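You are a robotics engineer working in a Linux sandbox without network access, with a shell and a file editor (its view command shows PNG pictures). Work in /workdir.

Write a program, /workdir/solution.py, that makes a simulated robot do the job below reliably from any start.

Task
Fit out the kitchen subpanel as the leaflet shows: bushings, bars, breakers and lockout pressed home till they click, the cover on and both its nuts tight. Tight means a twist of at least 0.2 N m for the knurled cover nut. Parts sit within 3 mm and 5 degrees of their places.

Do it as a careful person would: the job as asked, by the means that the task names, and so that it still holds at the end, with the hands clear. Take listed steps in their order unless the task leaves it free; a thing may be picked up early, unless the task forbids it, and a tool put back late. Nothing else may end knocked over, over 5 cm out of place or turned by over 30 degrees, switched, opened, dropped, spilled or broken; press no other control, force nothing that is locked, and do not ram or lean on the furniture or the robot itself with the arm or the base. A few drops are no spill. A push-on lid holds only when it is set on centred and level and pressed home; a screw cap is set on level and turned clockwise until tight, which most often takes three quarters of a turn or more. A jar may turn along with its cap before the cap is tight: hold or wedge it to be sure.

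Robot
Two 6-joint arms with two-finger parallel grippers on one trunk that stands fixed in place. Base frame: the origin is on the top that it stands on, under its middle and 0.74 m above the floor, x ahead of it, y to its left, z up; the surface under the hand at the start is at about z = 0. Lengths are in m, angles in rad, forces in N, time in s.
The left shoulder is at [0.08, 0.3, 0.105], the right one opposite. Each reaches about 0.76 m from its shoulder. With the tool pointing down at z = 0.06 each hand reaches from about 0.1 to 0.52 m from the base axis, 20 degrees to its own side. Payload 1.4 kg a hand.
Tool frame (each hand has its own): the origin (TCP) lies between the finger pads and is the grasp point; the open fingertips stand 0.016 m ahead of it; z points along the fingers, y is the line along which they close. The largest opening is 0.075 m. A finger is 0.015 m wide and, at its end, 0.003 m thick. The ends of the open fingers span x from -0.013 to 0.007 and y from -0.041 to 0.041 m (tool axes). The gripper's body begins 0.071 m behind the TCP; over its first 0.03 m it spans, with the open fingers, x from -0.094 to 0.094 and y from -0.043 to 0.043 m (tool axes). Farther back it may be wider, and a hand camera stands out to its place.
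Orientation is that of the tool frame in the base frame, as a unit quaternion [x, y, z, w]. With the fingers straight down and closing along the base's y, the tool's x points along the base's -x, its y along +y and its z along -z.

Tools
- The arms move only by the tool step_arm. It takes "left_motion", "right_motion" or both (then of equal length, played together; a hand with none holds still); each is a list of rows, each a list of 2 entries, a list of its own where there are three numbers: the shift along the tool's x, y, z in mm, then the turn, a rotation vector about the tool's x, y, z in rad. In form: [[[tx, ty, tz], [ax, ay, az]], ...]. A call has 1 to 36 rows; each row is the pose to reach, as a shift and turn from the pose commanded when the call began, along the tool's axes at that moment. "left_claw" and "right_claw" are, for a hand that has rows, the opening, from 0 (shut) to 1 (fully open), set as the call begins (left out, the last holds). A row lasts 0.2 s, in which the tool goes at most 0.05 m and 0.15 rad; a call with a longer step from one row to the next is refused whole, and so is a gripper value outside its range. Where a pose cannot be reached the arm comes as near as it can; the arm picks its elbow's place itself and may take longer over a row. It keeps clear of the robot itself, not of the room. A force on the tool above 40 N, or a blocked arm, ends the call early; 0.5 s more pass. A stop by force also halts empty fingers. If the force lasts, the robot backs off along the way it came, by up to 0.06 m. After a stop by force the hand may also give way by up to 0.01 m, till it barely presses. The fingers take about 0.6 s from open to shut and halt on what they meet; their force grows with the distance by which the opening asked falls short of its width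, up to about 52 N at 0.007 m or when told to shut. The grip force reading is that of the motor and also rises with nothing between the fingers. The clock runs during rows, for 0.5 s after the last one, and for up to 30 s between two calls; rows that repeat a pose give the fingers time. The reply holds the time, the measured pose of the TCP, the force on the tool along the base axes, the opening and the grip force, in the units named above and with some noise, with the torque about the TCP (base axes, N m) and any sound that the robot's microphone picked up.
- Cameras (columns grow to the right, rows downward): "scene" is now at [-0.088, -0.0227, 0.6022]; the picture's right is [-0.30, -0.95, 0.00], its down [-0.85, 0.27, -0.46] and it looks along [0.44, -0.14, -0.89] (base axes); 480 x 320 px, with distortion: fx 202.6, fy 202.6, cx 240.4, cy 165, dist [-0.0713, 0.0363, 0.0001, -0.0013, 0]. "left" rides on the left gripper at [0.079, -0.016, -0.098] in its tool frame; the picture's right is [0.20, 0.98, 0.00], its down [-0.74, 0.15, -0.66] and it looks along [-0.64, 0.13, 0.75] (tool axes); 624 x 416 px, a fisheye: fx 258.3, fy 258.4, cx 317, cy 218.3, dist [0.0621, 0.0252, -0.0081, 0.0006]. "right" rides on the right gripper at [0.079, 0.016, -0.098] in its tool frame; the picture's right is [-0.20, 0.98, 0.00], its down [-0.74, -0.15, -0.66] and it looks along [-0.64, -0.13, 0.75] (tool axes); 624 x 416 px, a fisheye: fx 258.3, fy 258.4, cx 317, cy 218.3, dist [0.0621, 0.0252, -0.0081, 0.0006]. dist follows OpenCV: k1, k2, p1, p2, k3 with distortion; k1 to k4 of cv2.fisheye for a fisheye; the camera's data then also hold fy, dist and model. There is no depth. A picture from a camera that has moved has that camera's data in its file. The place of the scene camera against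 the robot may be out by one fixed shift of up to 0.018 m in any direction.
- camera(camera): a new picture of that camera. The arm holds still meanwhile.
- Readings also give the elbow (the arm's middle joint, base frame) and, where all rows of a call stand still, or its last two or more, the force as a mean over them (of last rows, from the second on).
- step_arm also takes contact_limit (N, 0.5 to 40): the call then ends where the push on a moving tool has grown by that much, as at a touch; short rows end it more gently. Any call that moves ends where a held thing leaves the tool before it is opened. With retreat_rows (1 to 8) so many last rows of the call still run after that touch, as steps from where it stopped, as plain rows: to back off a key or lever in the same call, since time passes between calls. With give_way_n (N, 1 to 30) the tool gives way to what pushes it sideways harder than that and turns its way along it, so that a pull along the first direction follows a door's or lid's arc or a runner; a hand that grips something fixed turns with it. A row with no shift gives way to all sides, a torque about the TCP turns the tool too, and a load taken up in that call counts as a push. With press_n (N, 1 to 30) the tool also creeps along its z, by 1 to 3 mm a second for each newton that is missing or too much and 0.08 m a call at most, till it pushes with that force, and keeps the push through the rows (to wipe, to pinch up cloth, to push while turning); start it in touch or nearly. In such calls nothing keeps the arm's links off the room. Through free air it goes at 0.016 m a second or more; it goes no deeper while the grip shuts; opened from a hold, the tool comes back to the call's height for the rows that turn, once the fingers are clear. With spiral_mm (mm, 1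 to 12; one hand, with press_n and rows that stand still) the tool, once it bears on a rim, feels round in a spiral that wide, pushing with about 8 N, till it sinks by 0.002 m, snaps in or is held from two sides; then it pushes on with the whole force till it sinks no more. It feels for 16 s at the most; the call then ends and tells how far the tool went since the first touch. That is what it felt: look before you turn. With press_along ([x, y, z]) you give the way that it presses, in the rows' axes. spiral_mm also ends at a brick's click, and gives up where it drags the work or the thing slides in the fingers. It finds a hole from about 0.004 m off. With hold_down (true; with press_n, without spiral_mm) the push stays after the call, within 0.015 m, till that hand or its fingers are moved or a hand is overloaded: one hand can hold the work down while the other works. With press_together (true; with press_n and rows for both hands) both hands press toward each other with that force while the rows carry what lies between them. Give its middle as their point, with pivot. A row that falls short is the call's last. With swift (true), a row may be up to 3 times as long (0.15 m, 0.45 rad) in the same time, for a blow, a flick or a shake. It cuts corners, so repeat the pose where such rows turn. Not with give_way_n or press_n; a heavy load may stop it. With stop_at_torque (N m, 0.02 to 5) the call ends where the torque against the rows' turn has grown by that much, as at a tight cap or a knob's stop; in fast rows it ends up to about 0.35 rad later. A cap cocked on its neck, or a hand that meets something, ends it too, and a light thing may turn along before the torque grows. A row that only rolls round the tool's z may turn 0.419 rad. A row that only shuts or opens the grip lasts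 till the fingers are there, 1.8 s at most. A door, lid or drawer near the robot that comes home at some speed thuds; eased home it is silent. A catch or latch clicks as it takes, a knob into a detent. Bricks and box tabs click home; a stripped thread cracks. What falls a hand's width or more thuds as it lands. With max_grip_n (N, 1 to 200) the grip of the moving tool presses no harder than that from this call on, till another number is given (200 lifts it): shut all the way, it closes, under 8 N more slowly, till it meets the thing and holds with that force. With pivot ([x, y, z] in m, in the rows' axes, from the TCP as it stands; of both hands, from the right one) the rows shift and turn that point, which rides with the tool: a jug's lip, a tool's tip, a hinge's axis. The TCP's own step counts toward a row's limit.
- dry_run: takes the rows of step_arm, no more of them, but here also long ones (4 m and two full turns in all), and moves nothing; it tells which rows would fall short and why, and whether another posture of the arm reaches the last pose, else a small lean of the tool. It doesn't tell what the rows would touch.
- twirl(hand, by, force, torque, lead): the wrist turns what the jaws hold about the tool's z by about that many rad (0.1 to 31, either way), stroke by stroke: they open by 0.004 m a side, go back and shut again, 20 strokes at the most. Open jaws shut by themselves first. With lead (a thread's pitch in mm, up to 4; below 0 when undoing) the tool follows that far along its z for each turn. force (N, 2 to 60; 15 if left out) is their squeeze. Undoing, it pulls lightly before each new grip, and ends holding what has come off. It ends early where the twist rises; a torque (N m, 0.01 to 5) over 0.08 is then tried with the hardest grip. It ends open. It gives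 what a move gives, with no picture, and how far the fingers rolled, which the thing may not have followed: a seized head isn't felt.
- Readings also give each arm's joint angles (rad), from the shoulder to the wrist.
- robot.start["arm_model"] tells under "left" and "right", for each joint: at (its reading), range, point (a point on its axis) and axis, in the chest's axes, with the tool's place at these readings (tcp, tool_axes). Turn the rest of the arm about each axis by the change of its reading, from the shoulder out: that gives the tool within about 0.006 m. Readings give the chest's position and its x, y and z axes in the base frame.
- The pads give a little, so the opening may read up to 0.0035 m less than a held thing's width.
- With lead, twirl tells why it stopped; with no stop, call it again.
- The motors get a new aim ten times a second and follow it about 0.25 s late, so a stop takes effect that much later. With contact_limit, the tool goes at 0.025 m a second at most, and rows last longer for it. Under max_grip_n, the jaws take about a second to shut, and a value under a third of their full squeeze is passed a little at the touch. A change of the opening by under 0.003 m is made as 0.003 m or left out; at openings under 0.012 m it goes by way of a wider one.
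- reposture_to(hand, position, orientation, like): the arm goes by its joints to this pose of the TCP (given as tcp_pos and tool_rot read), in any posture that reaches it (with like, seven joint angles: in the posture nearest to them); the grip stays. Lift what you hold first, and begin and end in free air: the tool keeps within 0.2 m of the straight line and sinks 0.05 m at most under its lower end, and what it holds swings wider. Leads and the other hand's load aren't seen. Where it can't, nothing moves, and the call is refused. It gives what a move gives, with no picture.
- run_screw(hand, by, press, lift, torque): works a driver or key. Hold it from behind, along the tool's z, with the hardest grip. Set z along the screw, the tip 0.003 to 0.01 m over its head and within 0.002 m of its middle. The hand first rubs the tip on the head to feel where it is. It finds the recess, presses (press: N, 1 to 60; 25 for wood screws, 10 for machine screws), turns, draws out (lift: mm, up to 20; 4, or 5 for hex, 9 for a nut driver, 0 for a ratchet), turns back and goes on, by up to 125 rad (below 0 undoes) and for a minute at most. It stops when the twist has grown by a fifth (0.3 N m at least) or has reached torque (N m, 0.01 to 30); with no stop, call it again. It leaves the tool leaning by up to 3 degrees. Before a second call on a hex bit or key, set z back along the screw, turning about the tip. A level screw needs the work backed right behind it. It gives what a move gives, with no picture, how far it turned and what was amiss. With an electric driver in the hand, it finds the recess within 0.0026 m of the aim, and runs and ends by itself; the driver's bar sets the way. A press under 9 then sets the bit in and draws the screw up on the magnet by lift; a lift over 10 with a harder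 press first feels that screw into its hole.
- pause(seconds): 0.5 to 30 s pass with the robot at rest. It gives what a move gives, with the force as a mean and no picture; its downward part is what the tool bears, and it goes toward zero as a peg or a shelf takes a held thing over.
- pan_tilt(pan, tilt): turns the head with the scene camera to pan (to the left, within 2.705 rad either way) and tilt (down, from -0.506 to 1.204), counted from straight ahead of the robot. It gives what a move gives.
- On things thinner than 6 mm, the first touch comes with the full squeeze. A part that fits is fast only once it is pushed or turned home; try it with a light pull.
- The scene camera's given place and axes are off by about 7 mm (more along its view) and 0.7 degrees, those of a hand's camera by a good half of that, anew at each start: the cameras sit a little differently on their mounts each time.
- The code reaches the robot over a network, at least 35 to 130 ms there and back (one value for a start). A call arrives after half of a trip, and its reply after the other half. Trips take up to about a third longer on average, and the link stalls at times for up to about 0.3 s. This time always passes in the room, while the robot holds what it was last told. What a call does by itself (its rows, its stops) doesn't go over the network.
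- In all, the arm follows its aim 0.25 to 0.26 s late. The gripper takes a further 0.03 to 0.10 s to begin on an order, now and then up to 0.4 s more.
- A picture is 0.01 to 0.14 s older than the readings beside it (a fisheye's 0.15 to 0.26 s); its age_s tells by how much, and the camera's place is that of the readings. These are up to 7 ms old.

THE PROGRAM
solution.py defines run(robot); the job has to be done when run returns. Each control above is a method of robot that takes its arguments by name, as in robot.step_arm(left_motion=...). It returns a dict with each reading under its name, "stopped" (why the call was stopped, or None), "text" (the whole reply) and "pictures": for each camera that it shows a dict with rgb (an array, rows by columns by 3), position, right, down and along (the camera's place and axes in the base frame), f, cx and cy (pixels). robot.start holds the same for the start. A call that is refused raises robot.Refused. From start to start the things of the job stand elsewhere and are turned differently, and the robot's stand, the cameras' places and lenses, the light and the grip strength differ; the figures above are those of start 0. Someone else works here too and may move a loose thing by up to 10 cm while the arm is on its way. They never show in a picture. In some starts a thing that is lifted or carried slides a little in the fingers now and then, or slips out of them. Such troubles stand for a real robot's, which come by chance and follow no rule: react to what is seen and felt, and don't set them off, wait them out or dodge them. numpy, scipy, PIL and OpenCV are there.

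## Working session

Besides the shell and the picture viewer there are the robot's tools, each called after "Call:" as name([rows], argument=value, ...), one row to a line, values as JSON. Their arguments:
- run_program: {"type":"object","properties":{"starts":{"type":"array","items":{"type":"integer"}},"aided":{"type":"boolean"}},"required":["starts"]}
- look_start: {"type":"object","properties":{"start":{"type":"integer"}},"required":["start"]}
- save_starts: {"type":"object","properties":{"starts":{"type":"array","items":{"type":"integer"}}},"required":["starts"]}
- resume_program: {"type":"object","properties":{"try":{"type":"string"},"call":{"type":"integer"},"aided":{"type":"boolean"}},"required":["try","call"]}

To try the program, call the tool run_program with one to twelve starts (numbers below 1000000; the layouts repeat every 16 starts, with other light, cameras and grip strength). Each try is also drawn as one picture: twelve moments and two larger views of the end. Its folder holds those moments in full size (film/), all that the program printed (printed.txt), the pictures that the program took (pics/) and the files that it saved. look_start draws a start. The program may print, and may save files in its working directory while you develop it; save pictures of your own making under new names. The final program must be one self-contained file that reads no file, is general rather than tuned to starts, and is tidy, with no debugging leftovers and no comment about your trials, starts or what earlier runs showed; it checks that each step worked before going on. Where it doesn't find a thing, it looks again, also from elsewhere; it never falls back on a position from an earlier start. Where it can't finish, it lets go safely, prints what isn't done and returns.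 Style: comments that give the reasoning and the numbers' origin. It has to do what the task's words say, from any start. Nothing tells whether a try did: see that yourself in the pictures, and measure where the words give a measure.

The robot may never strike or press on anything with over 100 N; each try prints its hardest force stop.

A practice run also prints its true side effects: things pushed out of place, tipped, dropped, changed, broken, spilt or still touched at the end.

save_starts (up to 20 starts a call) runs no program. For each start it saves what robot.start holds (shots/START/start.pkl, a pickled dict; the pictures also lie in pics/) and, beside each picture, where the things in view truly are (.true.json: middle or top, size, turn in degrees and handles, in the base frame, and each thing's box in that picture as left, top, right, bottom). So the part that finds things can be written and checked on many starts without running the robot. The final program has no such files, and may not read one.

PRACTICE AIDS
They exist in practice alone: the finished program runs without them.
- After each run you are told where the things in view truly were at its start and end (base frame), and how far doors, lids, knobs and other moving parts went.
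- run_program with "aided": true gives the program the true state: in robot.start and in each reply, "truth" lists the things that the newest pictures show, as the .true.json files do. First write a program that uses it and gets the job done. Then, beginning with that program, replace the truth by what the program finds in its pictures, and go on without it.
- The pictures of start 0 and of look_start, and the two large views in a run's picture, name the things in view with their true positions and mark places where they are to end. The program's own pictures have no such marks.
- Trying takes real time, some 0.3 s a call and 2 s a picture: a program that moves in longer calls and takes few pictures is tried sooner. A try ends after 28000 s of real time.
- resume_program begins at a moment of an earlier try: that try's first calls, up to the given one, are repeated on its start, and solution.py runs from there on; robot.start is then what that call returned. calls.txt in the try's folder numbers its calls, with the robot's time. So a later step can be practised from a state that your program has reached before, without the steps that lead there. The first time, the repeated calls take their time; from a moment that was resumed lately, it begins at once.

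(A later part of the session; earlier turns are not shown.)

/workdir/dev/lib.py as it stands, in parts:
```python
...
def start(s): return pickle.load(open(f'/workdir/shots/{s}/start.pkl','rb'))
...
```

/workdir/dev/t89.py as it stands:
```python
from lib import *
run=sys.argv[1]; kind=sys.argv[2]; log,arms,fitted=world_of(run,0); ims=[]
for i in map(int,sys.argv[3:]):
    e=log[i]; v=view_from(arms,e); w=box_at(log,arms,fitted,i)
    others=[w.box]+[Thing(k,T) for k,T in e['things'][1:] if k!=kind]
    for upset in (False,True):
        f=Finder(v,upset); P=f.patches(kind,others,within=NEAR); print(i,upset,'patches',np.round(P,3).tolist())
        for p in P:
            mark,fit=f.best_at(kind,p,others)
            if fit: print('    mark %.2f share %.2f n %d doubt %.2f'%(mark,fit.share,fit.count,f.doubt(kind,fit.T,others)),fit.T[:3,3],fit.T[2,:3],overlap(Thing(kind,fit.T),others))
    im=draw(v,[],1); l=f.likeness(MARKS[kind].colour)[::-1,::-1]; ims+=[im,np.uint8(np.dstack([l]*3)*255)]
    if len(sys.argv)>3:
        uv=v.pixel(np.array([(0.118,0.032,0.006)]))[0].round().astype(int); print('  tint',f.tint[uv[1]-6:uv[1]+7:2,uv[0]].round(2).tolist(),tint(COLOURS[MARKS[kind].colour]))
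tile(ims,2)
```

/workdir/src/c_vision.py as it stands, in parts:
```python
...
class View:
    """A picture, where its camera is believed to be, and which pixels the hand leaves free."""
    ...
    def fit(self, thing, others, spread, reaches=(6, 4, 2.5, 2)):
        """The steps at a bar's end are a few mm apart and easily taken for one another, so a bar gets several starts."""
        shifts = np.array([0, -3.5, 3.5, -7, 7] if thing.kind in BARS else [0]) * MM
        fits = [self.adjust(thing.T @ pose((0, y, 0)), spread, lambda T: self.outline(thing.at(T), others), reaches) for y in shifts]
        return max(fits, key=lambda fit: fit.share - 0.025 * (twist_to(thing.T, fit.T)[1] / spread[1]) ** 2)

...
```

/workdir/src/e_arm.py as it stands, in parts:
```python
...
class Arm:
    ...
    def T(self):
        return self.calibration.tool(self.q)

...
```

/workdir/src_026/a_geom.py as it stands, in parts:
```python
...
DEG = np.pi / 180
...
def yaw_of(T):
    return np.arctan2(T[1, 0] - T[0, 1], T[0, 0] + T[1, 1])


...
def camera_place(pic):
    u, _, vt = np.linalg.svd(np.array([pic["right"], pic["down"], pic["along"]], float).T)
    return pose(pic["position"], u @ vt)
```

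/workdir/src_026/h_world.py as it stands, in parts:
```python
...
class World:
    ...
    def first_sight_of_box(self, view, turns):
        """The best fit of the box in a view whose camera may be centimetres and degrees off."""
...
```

```bash
cd /workdir/dev; python t91.py main 026_start20{1,2} | cut -c1-130; python t91.py neutral 026_start206 | cut -c1-130; python t89.py 026_start201 main 34; cp ../tmp/a.png ../tmp/b.png; python t89.py 026_start202 main 37; python -c "
import cv2,numpy as np
cv2.imwrite('/workdir/tmp/a.png',np.vstack([cv2.imread('/workdir/tmp/b.png'),cv2.imread('/workdir/tmp/a.png')]))"
```

```text
201 10 d0.26 sh0.80 n298 m0.66 mark0.76 patch1  black n218 ev0.64 t[4.01 0.07 0.11] steel n6 ev0.99 t[4.62 0.05 0.1 ]
201 31 d0.25 sh0.94 n226 m0.70 mark0.86 patch1  black n221 ev0.69 t[3.71 0.09 0.16] steel n3 ev1.00 t[4.56 0.05 0.11]
201 34 d0.18 sh0.86 n238 m0.42 mark0.71 patch1  black n237 ev0.43 t[3.53 0.11 0.2 ] steel n4 ev0.34 t[4.1  0.04 0.09]
201 67 d0.19 sh0.77 n244 m0.75 mark0.77 patch1  black n266 ev0.72 t[3.74 0.07 0.13] steel n8 ev0.99 t[4.3  0.05 0.12]
202 37 d0.30 sh0.96 n269 m-0.27 mark0.00 patch1  black n206 ev-0.27 t[3.88 0.22 0.27] steel n2 ev-0.45 t[4.25 0.19 0.25]
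202 68 d0.19 sh0.95 n239 m0.73 mark0.88 patch1  black n265 ev0.73 t[3.95 0.08 0.12] steel n8 ev0.97 t[4.46 0.05 0.1 ]
{'green': array([ 4.28, -0.99,  0.27], dtype=float32), 'mirror': array([4.79, 0.06, 0.13], dtype=float32), 'wood': array([4.81, 0.
206 13 d0.28 sh0.93 n164 m0.45 mark0.77 patch1  mirror n110 ev0.34 t[4.73 0.12 0.19] white n73 ev0.52 t[4.98 0.12 0.19]
206 45 d0.18 sh0.85 n136 m0.61 mark0.77 patch1  mirror n121 ev0.85 t[4.74 0.09 0.14] white n61 ev0.44 t[4.75 0.12 0.17]
{'green': array([ 4.28, -0.99,  0.27], dtype=float32), 'mirror': array([4.79, 0.06, 0.13], dtype=float32), 'wood': array([4.81, 0.
34 False patches [[0.436, -0.4, 0.04], [0.388, -0.428, 0.04]]
    mark 0.32 share 0.29 n 242 doubt 0.00 [ 0.443 -0.399  0.003] [-0.006  0.     1.   ] False
    mark 0.09 share 0.26 n 223 doubt 0.00 [ 0.424 -0.412 -0.002] [0.005 0.005 1.   ] False
34 True patches [[0.432, -0.404, 0.04], [0.46, -0.356, 0.04], [0.384, -0.432, 0.04]]
    mark 0.72 share 0.87 n 239 doubt 0.00 [ 0.443 -0.399 -0.003] [0.001 0.004 1.   ] False
    mark 0.38 share 0.41 n 182 doubt 0.05 [ 0.414 -0.424  0.047] [-0.999  0.037  0.009] False
    mark 0.31 share 0.31 n 250 doubt 0.05 [ 0.453 -0.386  0.036] [-0.997 -0.037 -0.067] False
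  tint [[5.25, 0.17000000178813934, 0.3499999940395355], [5.289999961853027, 0.18000000715255737, 0.3400000035762787], [5.230000019073486, 0.1899999976158142, 0.3700000047683716], [5.260000228881836, 0.18000000715255737, 0.3499999940395355], [5.289999961853027, 0.18000000715255737, 0.3400000035762787], [5.340000152587891, 0.17000000178813934, 0.3100000023841858], [5.190000057220459, 0.17000000178813934, 0.3100000023841858]] [3.969 0.083 0.103]
37 False patches [[0.384, -0.352, 0.04]]
37 True patches [[0.384, -0.352, 0.04]]
  tint [[5.130000114440918, 0.14000000059604645, 0.20999999344348907], [4.880000114440918, 0.1899999976158142, 0.27000001072883606], [4.409999847412109, 0.30000001192092896, 0.44999998807907104], [4.480000019073486, 0.3199999928474426, 0.47999998927116394], [4.75, 0.2800000011920929, 0.41999998688697815], [4.800000190734863, 0.2800000011920929, 0.4099999964237213], [4.849999904632568, 0.27000001072883606, 0.4000000059604645]] [3.969 0.083 0.103]
```

View /workdir/tmp/a.png

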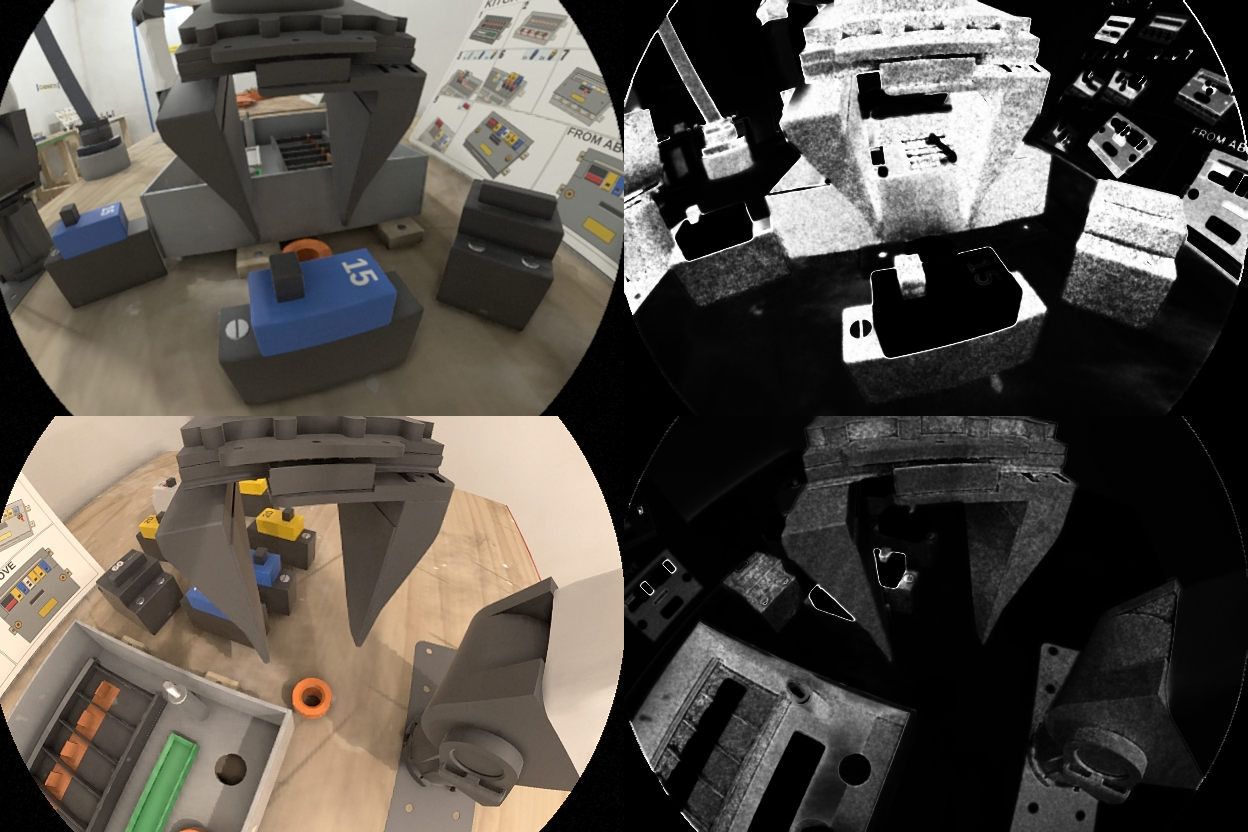

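```bash
cd /workdir/dev; cat t54.py | head -30; cat t9.py | head -40; ls t6[89].py t7[01].py; head -5 t68.py t69.py t70.py t71.py | cut -c1-200
```

```text
from lib import *
# false positives after an upset
run=sys.argv[1]; log,arms,fitted=world_of(run,0); n=0
for i in range(int(sys.argv[2]),len(log),int(sys.argv[3])):
    e=log[i]; v=view_from(arms,e); w=box_at(log,arms,fitted,i); things=[w.box]+[Thing(k,T) for k,T in e['things'][1:]]
    if e['held']: things.append(Thing(e['held'][0],e['T']@e['held'][1]))
    f=Finder(v,True); t0=time.time(); out=[]
    for kind in RESTS:
        for p in f.search(kind,things,NEAR):
            m,fit=f.confirm(kind,p.T,things); out.append((kind,p.middle.round(3).tolist(),p.T[2,:3].round(1).tolist(),round(p.foot*1000),round(float(m),2),fit.count))
    print(i,e['name'],'%.0fs'%(time.time()-t0),out,flush=True)
exec(open('/workdir/dev/lib.py').read())
for s in [int(a) for a in sys.argv[1:]] or range(16):
    job=job_for(s); w=job.world; out=[]; t0=time.time()
    for stp in STEPS[:-1]:
        then=job.cost_of_fitting(stp)
        ways = [(job.right, then), (job.right, ferrying), (job.left, ferrying)]
        parts=w.of_kind(stp.kind)
        if not parts: out.append('?'+stp.kind); w.add_to_box(stp); continue
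        plans = [(grasp.cost, part, k, grasp) for part in parts for k,(arm, after) in enumerate(ways) if (grasp := best_grasp(arm, part, job.obstacles(arm, part), after))]
        if plans:
            c,part,k,g=min(plans,key=lambda p:p[0])
            out.append(f"{stp.kind[:3]}{['',':R',':L'][k]}{GRIPS[stp.kind].index(g.grip) or ''}:{np.arccos(-g.hold[2,2]):.1f}/{norm(twist_to(g.hold,g.reach)[3:]):.1f}".replace(':0.0/0.0','').replace('0.','.'))
        else:
            part=parts[0]; t1=time.time(); r=[(a.side,job.plan_rake(a,part)) for a in job.arms]
            out.append(f"[{stp.kind} {part.T[:2,3]} r={min(norm((part.T[:3,3]-a.chain.base)) for a in job.arms):.3f} rake {[(s_,p[2],round(np.arccos(-p[0][2,2]),1),p[3][:2]) for s_,p in r if p]} {time.time()-t1:.0f}s]")
        w.loose.remove(part); w.add_to_box(stp)
    print(s,' '.join(out),round(time.time()-t0),flush=True)
t68.py
t69.py
t70.py
t71.py
==> t68.py <==
from lib import *
kind=sys.argv[1]; only=eval(sys.argv[2]) if len(sys.argv)>2 else None
for n,(name,v,t,o) in enumerate(set3(kind)):
    if only is not None and n not in only: continue
    F=Finder(v,True); patch=apply(t.T,np.array(MARKS[kind].middle)*MM)

==> t69.py <==
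from lib import *
kind=sys.argv[1]; only=eval(sys.argv[2]); ims=[];names=[]
for n,(name,v,t,o) in enumerate(set3(kind)):
    if n not in only: continue
    F=Finder(v,True); patch=apply(t.T,np.array(MARKS[kind].middle)*MM)

==> t70.py <==
from lib import *
# t70.py run:idx:kind ... : search in upset mode, with the kind's own entries left out
ims=[];names=[]
for a in sys.argv[1:]:
    run,i,kind=a.split(':'); i=int(i); log,arms,fitted=world_of(run,0); e=log[i]; v=view_from(arms,e); w=box_at(log,arms,fitted,i)

==> t71.py <==
from lib import *
# t71.py run:idx:kind ... : all hypotheses at each patch
for a in sys.argv[1:]:
    run,i,kind=a.split(':'); i=int(i); log,arms,fitted=world_of(run,0); e=log[i]; v=view_from(arms,e); w=box_at(log,arms,fitted,i)
    o=[w.box]+[Thing(k,T) for k,T in e['things'][1:] if k!=kind or 'keep' in os.environ]; F=Finder(v,True); eye=v.place[:3,3]
```

```bash
cd /workdir; cat src/h_world.py src/i_job.py
```

```text
# ----------------------------------------------------------------------------
# What is known about the bench.
# ----------------------------------------------------------------------------

NEAR = 0.42  # beyond this distance from a hand's camera a part is too few pixels to trust


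def upright(T):
    return flat(T[0, 3], T[1, 3], yaw_of(T), T[2, 3])


class World:
    def __init__(self, arms):
        self.robot_parts = [Thing("mast", np.eye(4))] + [Thing("pedestal", pose(arm.chain.base)) for arm in arms]
        self.box = self.leaflet = None
        self.fitted, self.loose = [], []  # the steps done, and the parts that stand about
        self.upset = False                # something has gone wrong, so parts may have fallen

    def fixed(self):
        return [thing for thing in (self.box, self.leaflet) if thing] + self.robot_parts

    def things(self, but=None):
        return self.fixed() + [part for part in self.loose if part is not but]

    def of_kind(self, kind):
        return [part for part in self.loose if part.kind == kind]

    def in_box(self, part):
        return (np.abs(apply(inv(self.box.T), part.middle)[:2]) < (0.09, 0.125)).all()

    def add_to_box(self, done):
        """From now on the part counts as a piece of the box."""
        self.fitted.append(done)
        solids = [s._replace(lo=s.lo + step.seat[:3, 3], hi=s.hi + step.seat[:3, 3])
                  for step in self.fitted for s in SHAPES[step.kind].solids]
        self.box = Thing("box", self.box.T, Shape(box_solids() + solids, 4 * MM))

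    def missing(self, held=()):
        """The kinds of which fewer are known than the job still needs."""
        kinds = [step.kind for step in STEPS if not any(step is done for done in self.fitted)]
        # The gaudy kinds first: once known, they can't be taken for pale or dark ones.
        order = ("yellow", "blue", "bushing", "lockout", "ground", "cover", "white", "main", "neutral", "nut")
        return [kind for kind in order if len(self.of_kind(kind)) + held.count(kind) < kinds.count(kind)]

    def first_sight_of_box(self, view, turns):
        """The best fit of the box in a view whose camera may be centimetres and degrees off."""
        finder, best = Finder(view), Fit(None, None, 0.0, 0)
        guesses = [g for patch in finder.patches("box", [], 3) for g in finder.poses_at("box", patch, [], turns)]
        mark = pose(np.array(MARKS["box"].middle) * MM)
        for _, T in sorted(guesses, key=lambda guess: -guess[0])[:3]:
            if not view.lens.fisheye:
                fits = [view.fit(Thing("box", T), [], spread_of(15, 2, 0.7, 5), (4, 3, 2, 2))]
            else:
                starts = [T @ mark @ pose(R=rot(np.array(tilt) * DEG)) @ inv(mark)
                          for tilt in ((0, 0, 0), (4, 0, 0), (-4, 0, 0), (0, 4, 0), (0, -4, 0))]
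                fits = (view.fit(Thing("box", S), [], spread_of(20, 15, 5, 5), (16, 16, 12, 8, 5, 3, 2, 2)) for S in starts)
            for fit in fits:
                if fit.count > 150 and fit.share > best.share:
                    best = fit
                if best.share > 0.62:
                    return best
        return best if best.share > 0.5 else None

    def see_box(self, arm, view, held=()):
        """Where the box seems to be in this view, which also goes into the arm's calibration."""
        for reaches in ((8, 5, 3, 2, 2), (20, 14, 10, 6, 4, 2, 2)):
            fit = view.fit(self.box, self.things()[1:] + list(held), spread_of(6, 6, 1.5, 1.5), reaches)
            dev_print("    box", round(fit.share, 2), fit.count, (twist_to(self.box.T, fit.T) * TW).round(1))  #DEV
            if fit.share > 0.5 and fit.count > 80:
                arm.calibration.note_box(arm.q, view, fit)
                return fit.T
        return None

    @staticmethod
    def note(part, finder, others):
        finder.face(part, others)
        part.T, part.seen_in = settled(part.kind, part.T), finder.view

    def update(self, view, held=()):
        """Refits the loose parts in view, forgets those that are gone and seeks those not known."""
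        finder, eye, held = Finder(view, self.upset), view.place[:3, 3], list(held)
        if self.leaflet:
            fit = view.fit(self.leaflet, self.things()[:1] + self.loose, spread_of(8, 2, 0.3, 2), (8, 5, 3, 2))
            if fit.share > 0.5 and fit.count > 30 and norm(self.leaflet.middle - eye) < NEAR:
                self.leaflet.T = upright(fit.T)
        for part in sorted(self.loose, key=lambda part: norm(part.middle - eye)):
            distance, others = norm(part.middle - eye), self.things(part) + held
            if distance > NEAR or len(view.outline(part, others)[0]) < FEW + 4:
                continue
            surety, fit = finder.refind(part, others)
            dev_print("    see", part.kind, round(surety, 2), round(fit.share, 2), fit.count, round(distance, 2), (twist_to(part.T, fit.T) * TW).round(1)) if surety < 0.08 else 0  #DEV
            if surety > 0:
                part.T = fit.T
                self.note(part, finder, others)
            if surety < -0.12 and fit.share < 0.55 or part.kind in BARS and overlap(part, self.of_kind("cover")):
                self.loose.remove(part)  # the cover's white strip can pass for a bar
        for kind in self.missing([thing.kind for thing in held]):
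            for part in finder.search(kind, self.things() + held, NEAR):
                if kind in self.missing([thing.kind for thing in held]):
                    self.note(part, finder, self.things() + held)
                    part.unsure = self.upset
                    self.loose.append(part)
                    dev_print("    new", kind, part.T[:3, 3].round(3), round(yaw_of(part.T) / DEG), "up", part.T[2, :3].round(2), round(part.foot / MM, 1))  #DEV


# ----------------------------------------------------------------------------
# Getting to know the place.
# ----------------------------------------------------------------------------

# Views of the box that exercise every joint: the point looked at (mm, box axes), the way the
# camera faces (degrees), its distance (m), and the hand's lean outward and sideways.
CALIBRATION_VIEWS = dict(
    right=[(-10, 0, 0, 0.27, 0, 0), (-10, 0, 85, 0.25, 0, 0), (0, 0, 30, 0.26, 0.5, 0.25), (-30, -30, -45, 0.22, 0, 0)],
    left=[(0, 30, -60, 0.28, 0, 0), (0, 30, -110, 0.26, 0, 0), (0, 40, -10, 0.26, 0, 0), (-20, 20, -55, 0.3, 0.6, 0.2)])
PARKED_SWING = dict(right=-60 * DEG, left=40 * DEG)  # out of the other arm's way and of the scene camera's
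CELLS = np.c_[grid(*(np.arange(a + 0.02, b, 0.02) for a, b in BENCH.T))]
CELLS = np.c_[CELLS, np.full(len(CELLS), 0.01)]


class Explorer:
    def __init__(self, robot):
        self.robot = robot
        self.right, self.left = self.arms = Arm(robot, "right"), Arm(robot, "left")
        self.world = World(self.arms)
        self.out = None  # the arm that is at work; the other one is parked
        self.last_seen = np.zeros(3)  # where the part at work was last known to be

    def obstacles(self, arm, but=None):
        other = self.left if arm is self.right else self.right
        return self.world.things(but) + [Thing("parked arm", flat(*other.chain.base[:2], PARKED_SWING[other.side]))]

    def parked(self, arm):
        return tucked(arm, np.r_[PARKED_SWING[arm.side], np.zeros(5)])

    def go(self, arm, goal, opening=None, but=None):
        """Through the air to the joint angles `goal`."""
        if self.out not in (None, arm):
            self.go(self.out, self.parked(self.out))
        self.out = arm
        hand = arm.hand(max(arm.opening, opening or 0), arm.held)
        way = None if goal is None else route(arm, goal, self.obstacles(arm, but), hand)
        if way is None:
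            raise Trouble(f"no clear way for the {arm.side} arm")
        arm.follow(way, opening, 0.6 if arm.held else 1.0)

    def scene_view(self, pan, tilt):
        self.robot.pan_tilt(pan=pan, tilt=tilt)
        pic = self.robot.camera(camera="scene")["pictures"]["scene"]
        return View(pic, camera_place(pic))

    def find_box(self):
        """The box and the leaflet, roughly, from the head.  Returns the view that showed them."""
        pic = self.robot.start["pictures"]["scene"]
        others = (self.scene_view(pan, tilt) for tilt in (1.1, 0.85) for pan in (-0.5, 0.0, 0.5))
        for view in itertools.chain([View(pic, camera_place(pic))], others):
            fit = self.world.first_sight_of_box(view, np.arange(-42, 43, 6) * DEG)
            if fit:
                self.world.box = Thing("box", flat(*fit.T[:2, 3], yaw_of(fit.T)))
                self.world.leaflet = Thing("leaflet", Finder(view).leaflet(self.world.box)[1])
                return view
        raise Trouble("the box isn't to be seen")

    def calibrate(self, arm):
        world, calibration = self.world, arm.calibration
        view, fit = arm.find_fingers(arm.view_of(self.robot.start["pictures"][arm.side]))
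        dev_print(arm.side, "fingers", fit.share)  #DEV
        if fit.share > 0.6:
            calibration.note_fingers(view, fit)
            calibration.refit(world.box.T)
        views = CALIBRATION_VIEWS[arm.side]
        for k, (x, y, yaw, distance, lean, side) in enumerate(views * 2):
            if k >= len(views) and len(calibration.sightings) >= 3:
                return
            point, distance = apply(world.box.T, (x * MM, y * MM, 0.02)), distance + 0.02 * (k >= len(views))
            goal = vantage(arm, point, yaw_of(world.box.T) + yaw * DEG, distance, self.obstacles(arm), lean, side)
            if goal is None:
                continue
            self.go(arm, goal)
            view = arm.look()
            if not calibration.sightings or world.see_box(arm, view) is None:
                fit = world.first_sight_of_box(view, yaw_of(world.box.T) + np.arange(-12, 13, 3) * DEG)
                dev_print("    first sight", fit and (round(fit.share, 2), twist_to(world.box.T, fit.T) * TW))  #DEV
                if fit:
                    calibration.note_box(arm.q, view, fit)
            calibration.refit(world.box.T)
        if len(calibration.sightings) < 2:
            raise Trouble(f"the {arm.side} hand's camera doesn't find the box")

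    def get_ready(self):
        world = self.world
        scene = self.find_box()
        dev_tag("cal")  #DEV
        self.out = self.left
        # The arm tells better than the head where the box is, so all that the head saw moves along.
        self.right.calibration.spread[10:12] = 20 * MM
        self.calibrate(self.right)
        shift = self.right.calibration.drift() * (1, 1, 0)
        self.right.calibration.values[10:13] -= shift
        world.box.T, world.leaflet.T, scene.place = (shifted(T, -shift) for T in (world.box.T, world.leaflet.T, scene.place))
        self.calibrate(self.left)
        # The hands look first where the head sees something that is neither wood nor known.
        interest, shown = np.full(len(CELLS), 0.3), scene.shows(CELLS)
        uv = scene.pixel(CELLS[shown])
        wood = cv2.erode(Finder(scene).likeness("wood"), np.ones((5, 5)))[tuple(uv.round().astype(int).T[::-1])]
        interest[shown] = np.where(scene.trace(world.fixed(), uv).thing < 0, 1.03 - np.clip(2 * wood, 0, 1), 0.1)
        self.survey(interest, world.missing, 16)

    def stations(self, arm):
        """Places to look at the bench from, each with the cells that it shows well."""
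        pic = self.robot.start["pictures"][arm.side]
        for swing, radius, turn in itertools.product(np.arange(-80, 61, 14) * DEG, (0.17, 0.3, 0.43, 0.56), (0, -0.8, 0.8)):
            point = arm.chain.base + (radius * math.cos(swing), radius * math.sin(swing), 0.02)
            q = vantage(arm, point, swing + turn, 0.26, self.obstacles(arm)) if on_bench(point[:2]) else None
            if q is not None:
                view = arm.view_of(pic, q)
                shown = view.shows(CELLS) & (np.linalg.norm(CELLS - view.place[:3, 3], axis=1) < 0.34)
                shown[shown] = view.trace(self.world.fixed(), view.pixel(CELLS[shown])).thing < 0
                yield arm, q, shown

    def seek(self, kind):
        """Looks for a part that is lost, first round where it last was."""
        near = np.exp(-0.5 * (np.linalg.norm((CELLS - self.last_seen)[:, :2], axis=1) / 0.07) ** 2)
        self.survey(0.02 + near, lambda: kind in self.world.missing(), 12)

    def survey(self, interest, wanted, most):
        """Looks from wherever most of the interesting cells show, till nothing is wanted any more."""
        dev_tag("survey")  #DEV
        stations = [station for arm in self.arms if not arm.held for station in self.stations(arm)]
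        for _ in range(most):
            if not wanted() or not stations:
                return
            gains = [interest[shown].sum() / (1 + 0.3 * abs(q[0] - arm.q[0]) + 0.3 * abs(q[5]) + 1.5 * (arm is not self.out))
                     for arm, q, shown in stations]
            arm, q, shown = stations.pop(int(np.argmax(gains)))
            try:
                self.go(arm, q, FULL_OPENING)
            except Trouble:
                continue
            self.world.update(arm.look())
            interest[shown] *= 0.2
            dev_print("survey", arm.side, q.round(2), "missing", self.world.missing())  #DEV
```

```bash
cd /workdir/dev; (python t54.py 026_start203 12 14 > ../tmp/fp1.txt & python t54.py 026_start208 12 14 > ../tmp/fp2.txt; wait); cat ../tmp/fp1.txt ../tmp/fp2.txt | cut -c1-220; cat > t92.py <<'EOF'
from lib import *
# the box from the scene picture of each saved start
class A: pass
for s in sorted(int(os.path.basename(d)) for d in glob.glob('/workdir/shots/*')):
    st=start(s); pic=st['pictures']['scene']; v=View(pic,camera_place(pic)); t0=time.time()
    w=World([]); fit=w.first_sight_of_box(v,np.arange(-42,43,6)*DEG)
    print(s,fit and (round(fit.share,2),fit.T[:2,3].round(2).tolist(),round(yaw_of(fit.T)/DEG)),end='; ',flush=True)
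EOF
python t92.py
```

```text
12 survey 10s [('bushing', [0.145, -0.231, 0.01], [-0.0, 0.0, 1.0], -1, 0.87, 71), ('bushing', [0.247, -0.361, 0.008], [0.0, -0.0, 1.0], -3, 0.85, 78)]
26 pick 1s []
40 check 32s [('main', [0.308, -0.124, 0.046], [-0.9, -0.3, -0.0], 2, 0.74, 100)]
54 recover 38s [('neutral', [0.4, -0.173, 0.063], [0.6, -0.1, 0.8], 47, 0.68, 178), ('neutral', [0.394, -0.24, 0.073], [0.6, 0.1, 0.8], 56, 0.66, 174)]
68 align 40s [('neutral', [0.395, -0.189, 0.069], [0.7, -0.1, 0.7], 53, 0.8, 147)]
82 align 36s []
96 pick 13s []
110 check 20s [('neutral', [0.383, -0.071, 0.093], [0.1, 0.0, 1.0], 80, 0.66, 93)]
124 pick 3s []
12 survey 17s [('yellow', [0.436, -0.57, 0.032], [-0.0, -0.0, 1.0], -2, 0.67, 258), ('white', [0.505, -0.512, 0.031], [0.0, -0.0, 1.0], -3, 0.96, 153)]
26 pick 3s []
40 align 25s []
54 pick 58s [('neutral', [0.42, -0.225, 0.071], [0.5, -0.0, 0.9], 56, 0.59, 166)]
68 check 45s [('blue', [0.379, -0.135, 0.053], [0.0, 0.0, 1.0], 19, 0.78, 153)]
82 align 25s []
96 pick 13s []
110 pick 1s []
124 check 29s [('lockout', [0.368, -0.077, 0.098], [0.0, 0.1, 1.0], 86, 0.83, 45), ('neutral', [0.415, -0.105, 0.086], [0.4, -0.1, 0.9], 68, 0.69, 101)]
0 (0.7, [0.33, -0.14], 0); 1 (0.88, [0.34, -0.2], 0); 2 (0.91, [0.34, -0.2], 0); 3 (0.76, [0.32, -0.18], 1); 4 (0.86, [0.33, -0.21], 0); 5 (0.9, [0.32, -0.21], 1); 6 (0.55, [0.3, -0.29], 1); 7 (0.85, [0.32, -0.19], 1); 8 (0.84, [0.34, -0.21], 1); 9 (0.87, [0.32, -0.2], 0); 10 (0.92, [0.28, -0.15], 0); 11 (0.74, [0.33, -0.16], 0); 12 (0.89, [0.32, -0.21], 0); 13 (0.84, [0.34, -0.21], 1); 14 (0.9, [0.33, -0.18], 0); 15 (0.8, [0.31, -0.2], 0); 
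```

```bash
cd /workdir; cat src/j_job.py | sed -n 1,330p
```

```text
# ----------------------------------------------------------------------------
# Taking and setting down.
# ----------------------------------------------------------------------------

PADS = pose(UP * 12 * MM)  # where the pads bear on a part, in tool axes
GRIPPED = np.r_[np.array([1.5, 0.7, 0.7]) * MM, np.array([0.5, 0.5, 0.7]) * DEG]  # sigmas of a part's pose as it is gripped
SLIP = np.r_[np.array([0.9, 0.4, 3.5]) * MM, np.array([0.7, 3.5, 0.7]) * DEG]     # and of a slide, about PADS
CARRY = CRUISE - 15 * MM   # a part's foot at this height is above the breakers that stand about
# To rake a part in, the hand lies on its side, which keeps the camera off the bench.  Each way to hold it has a
# cost, the hand's yaw and the lean's direction against the way back, the lean (rad), and the opening that lifts
# the hand's body clear while the lower finger does the work.  A finger that is askew lets a round part roll off.
RAKES = sorted((abs(askew) + abs(veer) / 2, side * np.pi / 2 + askew, veer, lean, opening)
               for side in (1, -1) for askew in (0, 0.2, -0.2, 0.4, -0.4) for veer in (0, 0.25, -0.25, 0.5, -0.5)
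               for lean, opening in ((0, 0), (0.3, 0), (0.6, 0), (0.7, 0), (0.8, 0), (0.9, 0.025), (1.0, 0.05), (1.1, FULL_OPENING)))
# The hand's pose with a fingertip just behind the part, that fingertip in tool axes, the opening and the way to go.
Rake = namedtuple("Rake", "T tip opening way cost")


def holds(arm, grip):
    return -4.5 < arm.opening / MM - grip.width < 4.0  # the pads give by up to 3.5 mm


def tips_height(T, opening):
    return apply(T, np.vstack(finger_points(opening)))[:, 2].min()


class Handler(Explorer):
    def look_aside(self, part):
        """Looks at a part in a tight spot from wherever it shows best, and keeps its pose against the box."""
        world, others = self.world, self.world.things(part)
        stations = [(arm, q) for arm in self.arms for yaw in np.arange(0, 360, 20) * DEG
                    if (q := vantage(arm, part.middle, yaw, 0.2, self.obstacles(arm))) is not None]
        if not stations:
            return
        arm, q = max(stations, key=lambda s: (1 + 0.3 * (s[0] is self.out))
                     * len(s[0].view_of(self.robot.start["pictures"][s[0].side], s[1]).outline(part, others)[0]))
        self.go(arm, q, FULL_OPENING)
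        view = arm.look()
        world.update(view)
        box = world.see_box(arm, view) if part.seen_in is view else None
        if box is not None:
            T, sight = inv(box) @ part.T, (part.middle - view.place[:3, 3]) @ box[:3, :3]
            part.by_box = T if world.in_box(part) else shifted(T, -sight * part.at(T).foot / sight[2])  # both stand on the bench
            part.T = settled(part.kind, world.box.T @ part.by_box)
            dev_print("  aside", T[:3, 3], part.by_box[:3, 3])  #DEV

    def locate(self, arm, part):
        """Looks, and tells whether the part's pose is now known in this view: by itself, or by way of the box."""
        view, before = arm.look(), part.T
        self.world.update(view)
        if part not in self.world.loose:
            raise Trouble(f"the {part.kind} isn't where it was")
        if part.seen_in is not view:
            box = None if part.by_box is None else self.world.see_box(arm, view)
            if box is None:
                dev_print("  UNSEEN", part.kind)  #DEV
                return False
            part.T = settled(part.kind, box @ part.by_box)
        if not MARKS[part.kind].period and part.T[2, 2] * before[2, 2] > 0.999:  # a round part's turn means nothing
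            part.T = pose(part.T[:3, 3], before[:3, :3])
        return True

    def hover(self, arm, part, then):
        """Chooses a grasp and looks from high above it and again from close by, since the part may
        have been moved.  Returns the grasp, and how far above it the hand is."""
        grasp, unseen = None, 0
        for _ in range(8):
            before = part.T
            if grasp is None:
                grasp, height = best_grasp(arm, part, self.obstacles(arm, part), then), None
                if grasp is None:
                    raise Trouble(f"the {part.kind} can't be gripped where it is")
            grip, T = grasp.grip, part.T @ grasp.reach
            opening, high = opening_for(grip, grip.play), max(CRUISE - part.foot - grip.low * MM, (grip.top - grip.low + 14) * MM)
            low = high if high < 55 * MM else (grip.top - grip.low + 14) * MM
            if height is None:
                try:
                    self.go(arm, above(arm, T, high), max(opening, WIDE))
                except Trouble:
                    part.shunned.append(T)
                    raise
                height = high
            else:
                arm.free_move(climb(arm, T, height, low))
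                height = low
            if not self.locate(arm, part):
                part.shunned.append(T)
                grasp, unseen = None, unseen + 1
                if unseen == 2:
                    self.look_aside(part)
                continue
            shift = twist_to(before, part.T)
            dev_print("  pick", arm.side, part.kind, round(height / MM), (shift * TW).round(1), "z", round(part.foot / MM, 1), "cost", round(grasp.cost, 2), "lean", round(np.arccos(-grasp.hold[2, 2]), 2), round(norm(twist_to(grasp.hold, grasp.reach)[3:]), 2), "play", grip.play, grip.x)  #DEV
            if norm(shift[:3]) > 15 * MM or norm(shift[3:]) > 10 * DEG \
                    or awkwardness(arm, part.T @ grasp.reach, opening, self.obstacles(arm, part), margin=0.3) == np.inf:
                grasp = None
            elif height == low:
                return grasp, height
        self.world.loose = [other for other in self.world.loose if other is not part]
        raise Trouble(f"the {part.kind} can't be made out")

    def feel_bench(self, arm, part, T, opening):
        """One picture tells a small part's distance only to some mm.  A light touch on the bench
        beside it tells its height, and with that where along the line of sight it is."""
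        drop = tips_height(T, opening) - part.foot
        if abs(part.foot) > 12 * MM or awkwardness(arm, raised(T, -drop), opening, self.obstacles(arm, part), margin=0.3) == np.inf:
            return
        arm.line(raised(T, 10 * MM - drop), pace=0.3, rest=0)
        arm.touch(4, 19 * MM)
        rise = tips_height(arm.T, opening) - part.foot
        dev_print("  bench", round(rise / MM, 1), arm.force)  #DEV
        if abs(rise) > 8.5 * MM:
            self.back_off(arm, opening)
            raise Trouble(f"the fingers don't get down beside the {part.kind}")
        sight = part.middle - part.seen_in.place[:3, 3]
        part.T = shifted(part.T, sight * rise / sight[2])

    def grip_part(self, arm, part, grasp, height):
        """From that height above the grasp, goes down and shuts the fingers.  Returns the pose aimed at."""
        grip, T = grasp.grip, part.T @ grasp.reach
        opening, start = opening_for(grip, grip.play), (grip.top - grip.low + 5) * MM
        arm.free_move(climb(arm, T, height, start), opening, rest=0)
        arm.settle(arm.calibration.tool(above(arm, T, start)), TIPS, 1.0 * MM)
        if grip.low < 16 and part.kind != "cover" and not (grip.yaws and part.tipped):
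            self.feel_bench(arm, part, T, opening)
        T = raised(part.T @ grasp.reach, 6 * MM * grip.rests)
        arm.line(T, pace=0.3, rest=0)
        arm.settle(T, TIPS, 0.8 * MM)
        if grip.rests:
            arm.touch(4, 12 * MM)
        dev_print("  at grasp", (arm.T[:3, 3] - (part.T @ grasp.reach)[:3, 3]).round(4) * 1000, arm.force)  #DEV
        arm.grip(0.0, max_grip_n=200)
        dev_print("  gripped", round(arm.opening / MM, 1), grip.width, (arm.T[:3, 3] - (part.T @ grasp.reach)[:3, 3]).round(4) * 1000, arm.force)  #DEV
        if not holds(arm, grip):
            self.back_off(arm, opening)
            raise Trouble(f"the fingers missed the {part.kind}")
        return T

    def pick(self, arm, part, then):
        """Grips a part and lifts it.  `then` tells for each grasp the cost of what is to follow."""
        dev_tag("pick")  #DEV
        self.last_seen = part.middle
        try:
            grasp, height = self.hover(arm, part, then)
            T = self.grip_part(arm, part, grasp, height)
        except Trouble:
            part.shunned.append(arm.T)
            raise
        self.world.loose.remove(part)
        # The pads centre the part between them; along them it stays where the hand came to stand.
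        hold = grasp.hold if grasp.grip.rests else moved(grasp.hold, twist_to(T, arm.T) * (1, 0, 1, 0, 1, 0))
        arm.held, arm.grasp, self.last_seen = Thing(part.kind, inv(hold)), grasp, part.middle
        shown = self.note_hold(arm)
        arm.free_move(climb(arm, arm.T, 0, max(CARRY - part.foot, 20 * MM), arm.held.T[:3, 3]), rest=0)
        if not shown:
            self.note_hold(arm)

    def note_hold(self, arm):
        """Keeps how the part looks in the fingers, best while it still stands where it was seen.
        Returns whether most of it showed."""
        view, pads, part = arm.look(), arm.T @ PADS, arm.held.at(arm.T @ arm.held.T)
        fit = view.fit(part, self.world.things(), spread_for(arm.held.T, GRIPPED), (4, 3, 2, 2))
        dev_print("    hold", round(fit.share, 2), fit.count, (twist_to(pads, fit.T @ inv(part.T) @ pads) * TW).round(1))  #DEV
        if fit.share > 0.6 and fit.count >= 25:
            part.T = fit.T
        P, *looks = view.edges_on(part, self.world.things())
        arm.held.T, arm.as_gripped = inv(arm.T) @ part.T, (inv(pads) @ part.T, [apply(inv(pads) @ part.T, P)] + looks)
        return fit.count >= 0.6 * len(view.outline(part, [])[0])

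    def see_held(self, arm, view):
        """Measures how far the part has slid along the pads or turned between them since it was gripped."""
        if not holds(arm, arm.grasp.grip):
            raise Trouble(f"the {arm.held.kind} has slipped out")
        (first, edges), pads = arm.as_gripped, arm.T @ PADS

        def outline(T):
            shown = view.shows(apply(T, edges[0]))
            return [column[shown] for column in edges]

        fit = view.adjust(arm.T @ arm.held.T @ inv(first), SLIP, outline, (2, 2))
        wide = max((view.adjust(moved(pads, np.array(guess) * SLIP), SLIP, outline, (10, 6, 4, 2, 2))
                    for guess in ((0, 0, 0, 0, 0, 0), (0, 0, 2, 0, 0, 0), (0, 0, 0, 0, 2, 0), (0, 0, 0, 0, -2, 0))), key=lambda f: f.share)
        dev_print("    held", fit.count, *(f"{f.share:.2f} {(twist_to(pads, f.T) * TW)[[0, 2, 4]].round(1)}" for f in (fit, wide)), round(arm.opening / MM, 1))  #DEV
        # By chance 0.2 of the edges find a match where they were, and 0.35 somewhere near.
        fit = wide if wide.share > max(fit.share + 0.05, 0.4) else fit
        if fit.share < 0.3:
            raise Trouble(f"the {arm.held.kind} isn't seen in the fingers")
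        # Under a pixel is the measure's own scatter.
        motion = np.linalg.norm(view.pixel(apply(fit.T, edges[0])) - view.pixel(apply(pads, edges[0])), axis=1).mean()
        arm.held.T = inv(arm.T) @ (fit.T if motion > 1.0 else pads) @ first
        if motion > 1.0: dev_print("    SLID", round(motion, 1), (twist_to(pads, fit.T) * TW)[[0, 2, 4]].round(1))  #DEV

    def back_off(self, arm, opening):
        """Lets go and rises straight up."""
        arm.held = None
        arm.grip(opening)
        arm.free_move(climb(arm, arm.T, 0, max(25 * MM, CRUISE + 5 * MM - apply(arm.T, TIPS)[2])))

    def free_spots(self, outline, near):
        """Poses on the bench, nearest to a point first, with a finger's room all round these points."""
        things = self.world.things()
        sides = [np.linspace(a, b, 2 + int((b - a) / 0.016)) for a, b in zip(outline.min(0)[:2], outline.max(0)[:2])]
        skirt = np.pad(grid(*sides), ((0, 0), (0, 2)), constant_values=0.012)
        spots = CELLS[on_bench(CELLS[:, :2] + 0.06) & on_bench(CELLS[:, :2] - 0.06)]
        feet = np.array([arm.chain.base for arm in self.arms] + [SHAPES["mast"].middle * (1, 1, 0)])  # a hand needs room by these
        spots = [spot for spot in spots if spot[0] > 0.13 and np.linalg.norm(feet - spot, axis=1).min() > 0.18]
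        for (x, y, _), yaw in itertools.product(sorted(spots, key=lambda spot: norm(spot[:2] - near[:2])), sorted(range(-150, 181, 30), key=abs)):
            if clearance(placed(T := flat(x, y, yaw * DEG), skirt), things) > 0.016:
                yield T

    def plan_setting_down(self, arm, then):
        """The held part's poses as it is let go and after that: as nearly upright as can be, and easy for the right hand."""
        kind, grasp, hold, best = arm.held.kind, arm.grasp, inv(arm.held.T), (np.inf, None, None)
        between = (self.world.box.T[:3, 3] + arm.chain.base) / 2
        options = RELEASES[kind][:1] if grasp.grip.yaws else itertools.chain(
            *(releases_for(arm, kind, T, grasp.grip) for T in (hold, grasp.hold)))
        for release in itertools.islice(options, 6):
            outline, tried = np.vstack([apply(T, arm.held.shape.points) for T in (release.T, release.rest)]), 0
            for T in self.free_spots(outline, between):
                hand, there = T @ release.T @ hold, Thing(kind, T @ release.rest)
                folded = max(0, -1.8 - arm.solve(hand)[2])  # with the elbow bent much more, the wrist meets the arm's base
                cost = folded + awkwardness(arm, hand, opening_for(grasp.grip, 6), self.obstacles(arm), 15 * MM) if folded < 0.4 else np.inf
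                if cost < best[0] and above(arm, hand, CARRY, arm.held.middle) is not None \
                        and (again := best_grasp(self.right, there, self.obstacles(self.right), ferrying if there.tipped else then, best[0] - cost)):
                    best = (cost + again.cost, T @ release.T, there.T)
                tried += best[0] < np.inf
                if best[0] < 0.45 + 1.8 * there.tipped or tried > 900:
                    break
            if best[0] < np.inf:
                dev_print("  set down at", best[1][:3, 3], "up", best[1][2, :3].round(2), round(best[0], 2), arm.solve(best[1] @ hold).round(2))  #DEV
                return best[1:]
        raise Trouble(f"there is no room to set the {kind} down")

    def set_down(self, arm, then):
        dev_tag("set down")  #DEV
        kind, grip, foot = arm.held.kind, arm.grasp.grip, arm.held.middle
        place, rest = self.plan_setting_down(arm, then)
        self.go(arm, above(arm, place @ inv(arm.held.T), CARRY, foot))
        view = arm.look()
        try:
            self.see_held(arm, view)
        except Trouble:  # however it hangs in the fingers, it is best off on the bench
            if not holds(arm, grip):
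                raise
        self.world.update(view, [arm.held.at(arm.T @ arm.held.T)])
        T = place @ inv(arm.held.T)
        if clearance(placed(T, arm.hand(held=arm.held)), self.world.loose) < 3 * MM or not clears_bench(arm.hand(), raised(T, 8 * MM)):
            raise Trouble(f"something is in the {kind}'s way")
        arm.free_move(climb(arm, T, CARRY, 12 * MM, foot))
        arm.touch(4, 24 * MM)
        dev_print("  down", (twist_to(place, arm.T @ arm.held.T) * TW).round(1), arm.force)  #DEV
        arm.look()  #DEV
        part = Thing(kind, shifted(rest, (arm.T @ arm.held.T - place)[:3, 3]))
        part.facing, part.unsure = 1.0, not grip.yaws
        self.world.loose.append(part)
        if abs(T[2, 1]) > 0.4:  # a bar that leans on the lower finger sinks with it, and then slides off it
            arm.held = None
            for opening in np.linspace(arm.opening, FULL_OPENING, 5)[1:]:
                arm.grip(opening, 0.4)
                arm.look()  #DEV
            arm.line(shifted(arm.T, -np.sign(T[2, 1]) * unit(T[:3, 1] * (1, 1, 0)) * 25 * MM), pace=0.15)
            arm.look()  #DEV
        self.back_off(arm, max(arm.opening, opening_for(grip, 6)))
        return part

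    def plan_rake(self, arm, part):
        """The handiest way to draw a part to where it can be gripped, or None."""
        others, best = self.obstacles(arm, part), Rake(*[None] * 4, np.inf)
        body = np.c_[apply(part.T, part.shape.points), np.zeros(len(part.shape.points))]
        needed = min(5 * MM, clearance(body, others) - 0.3 * MM)

        @functools.lru_cache(None)
        def gripping(*way):
            grasps = (best_grasp(hand, part.at(shifted(part.T, way)), self.obstacles(hand, part), ferrying) for hand in self.arms)
            return next((grasp.cost - ferrying(grasp) for grasp in grasps if grasp), np.inf)

        for yaw in np.arange(0, 360, 15) * DEG:
            back = rot(UP * yaw)[:, 0]
            ways = [-length * back for length in (0.035, 0.06, 0.09)
                    if min(clearance(body - np.r_[length * f * back, 0], others) for f in (0.1, 0.25, 0.5, 0.75, 1)) >= needed]
            behind = part.middle + back * (((body[:, :3] - part.middle) @ back).max() + 5 * MM)
            behind[2] = body[:, 2].max() - 4 * MM
            for cost, turn, veer, lean, opening in RAKES * bool(ways):
                if cost > best.cost:
                    break
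                R = hand_down(yaw + turn, lean * rot(UP * (yaw + veer))[:2, 0])
                tip = np.array([1 * MM, -np.sign(R[2, 1]) * (opening / 2 + FINGER[0, 4]), TIP])
                T = pose(behind - R @ tip, R)
                cost, worst = cost + shunning(part, T), awkwardness(arm, T, opening, others, 10 * MM)
                for way in ways:
                    if cost + worst < best.cost:
                        worst = max(worst, *(awkwardness(arm, shifted(T, way * f), opening, others, 10 * MM) for f in (0.6, 1)))
                    if cost + worst < best.cost and (total := cost + worst + gripping(*way)) < best.cost \
                            and above(arm, T, CARRY, tip) is not None:
                        best = Rake(T, tip, opening, way, total)
        return best if best.cost < np.inf else None

    def rake(self, arm, part, plan):
        """Draws a low part that no grip gets at to where one does, under a fingertip that bears lightly on its far edge."""
        dev_tag("rake")  #DEV
        self.last_seen, (T, tip, opening, way, _) = part.middle, plan
        dev_print("  rake", arm.side, part.T[:3, 3], arm.solve(T).round(2), tip, opening, way, plan.cost)  #DEV
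        part.shunned.append(T)  # till it has worked
        for height in (CARRY, 25 * MM):
            self.go(arm, above(arm, T, height, tip), opening)
            before = part.middle
            self.locate(arm, part)
            T = shifted(T, part.middle - before)
            if awkwardness(arm, T, opening, self.obstacles(arm, part), margin=0.3) == np.inf or norm(part.middle - before) > 15 * MM:
                return
        arm.line(raised(T, 9 * MM), opening)
        arm.settle(raised(T, 9 * MM), tip)
        arm.touch(4, 18 * MM)
        dev_print("  rake on", ((apply(arm.T, tip) - apply(T, tip)) * 1000).round(1), arm.force)  #DEV
        arm.look()  #DEV
        start = arm.calibration.tool(arm.chain.solve(arm.aim) - arm.bias)
        arm.press(3, arm.rows_to(shifted(start, way), 0.12))
        dev_print("  raked", ((apply(arm.T, tip) - apply(T, tip)) * 1000).round(1), arm.force)  #DEV
        arm.look()  #DEV
        part.T, part.by_box, part.shunned = shifted(part.T, way), None, []
        self.back_off(arm, opening)
        self.world.update(arm.look())


# ----------------------------------------------------------------------------
# Doing the job.
# ----------------------------------------------------------------------------
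```

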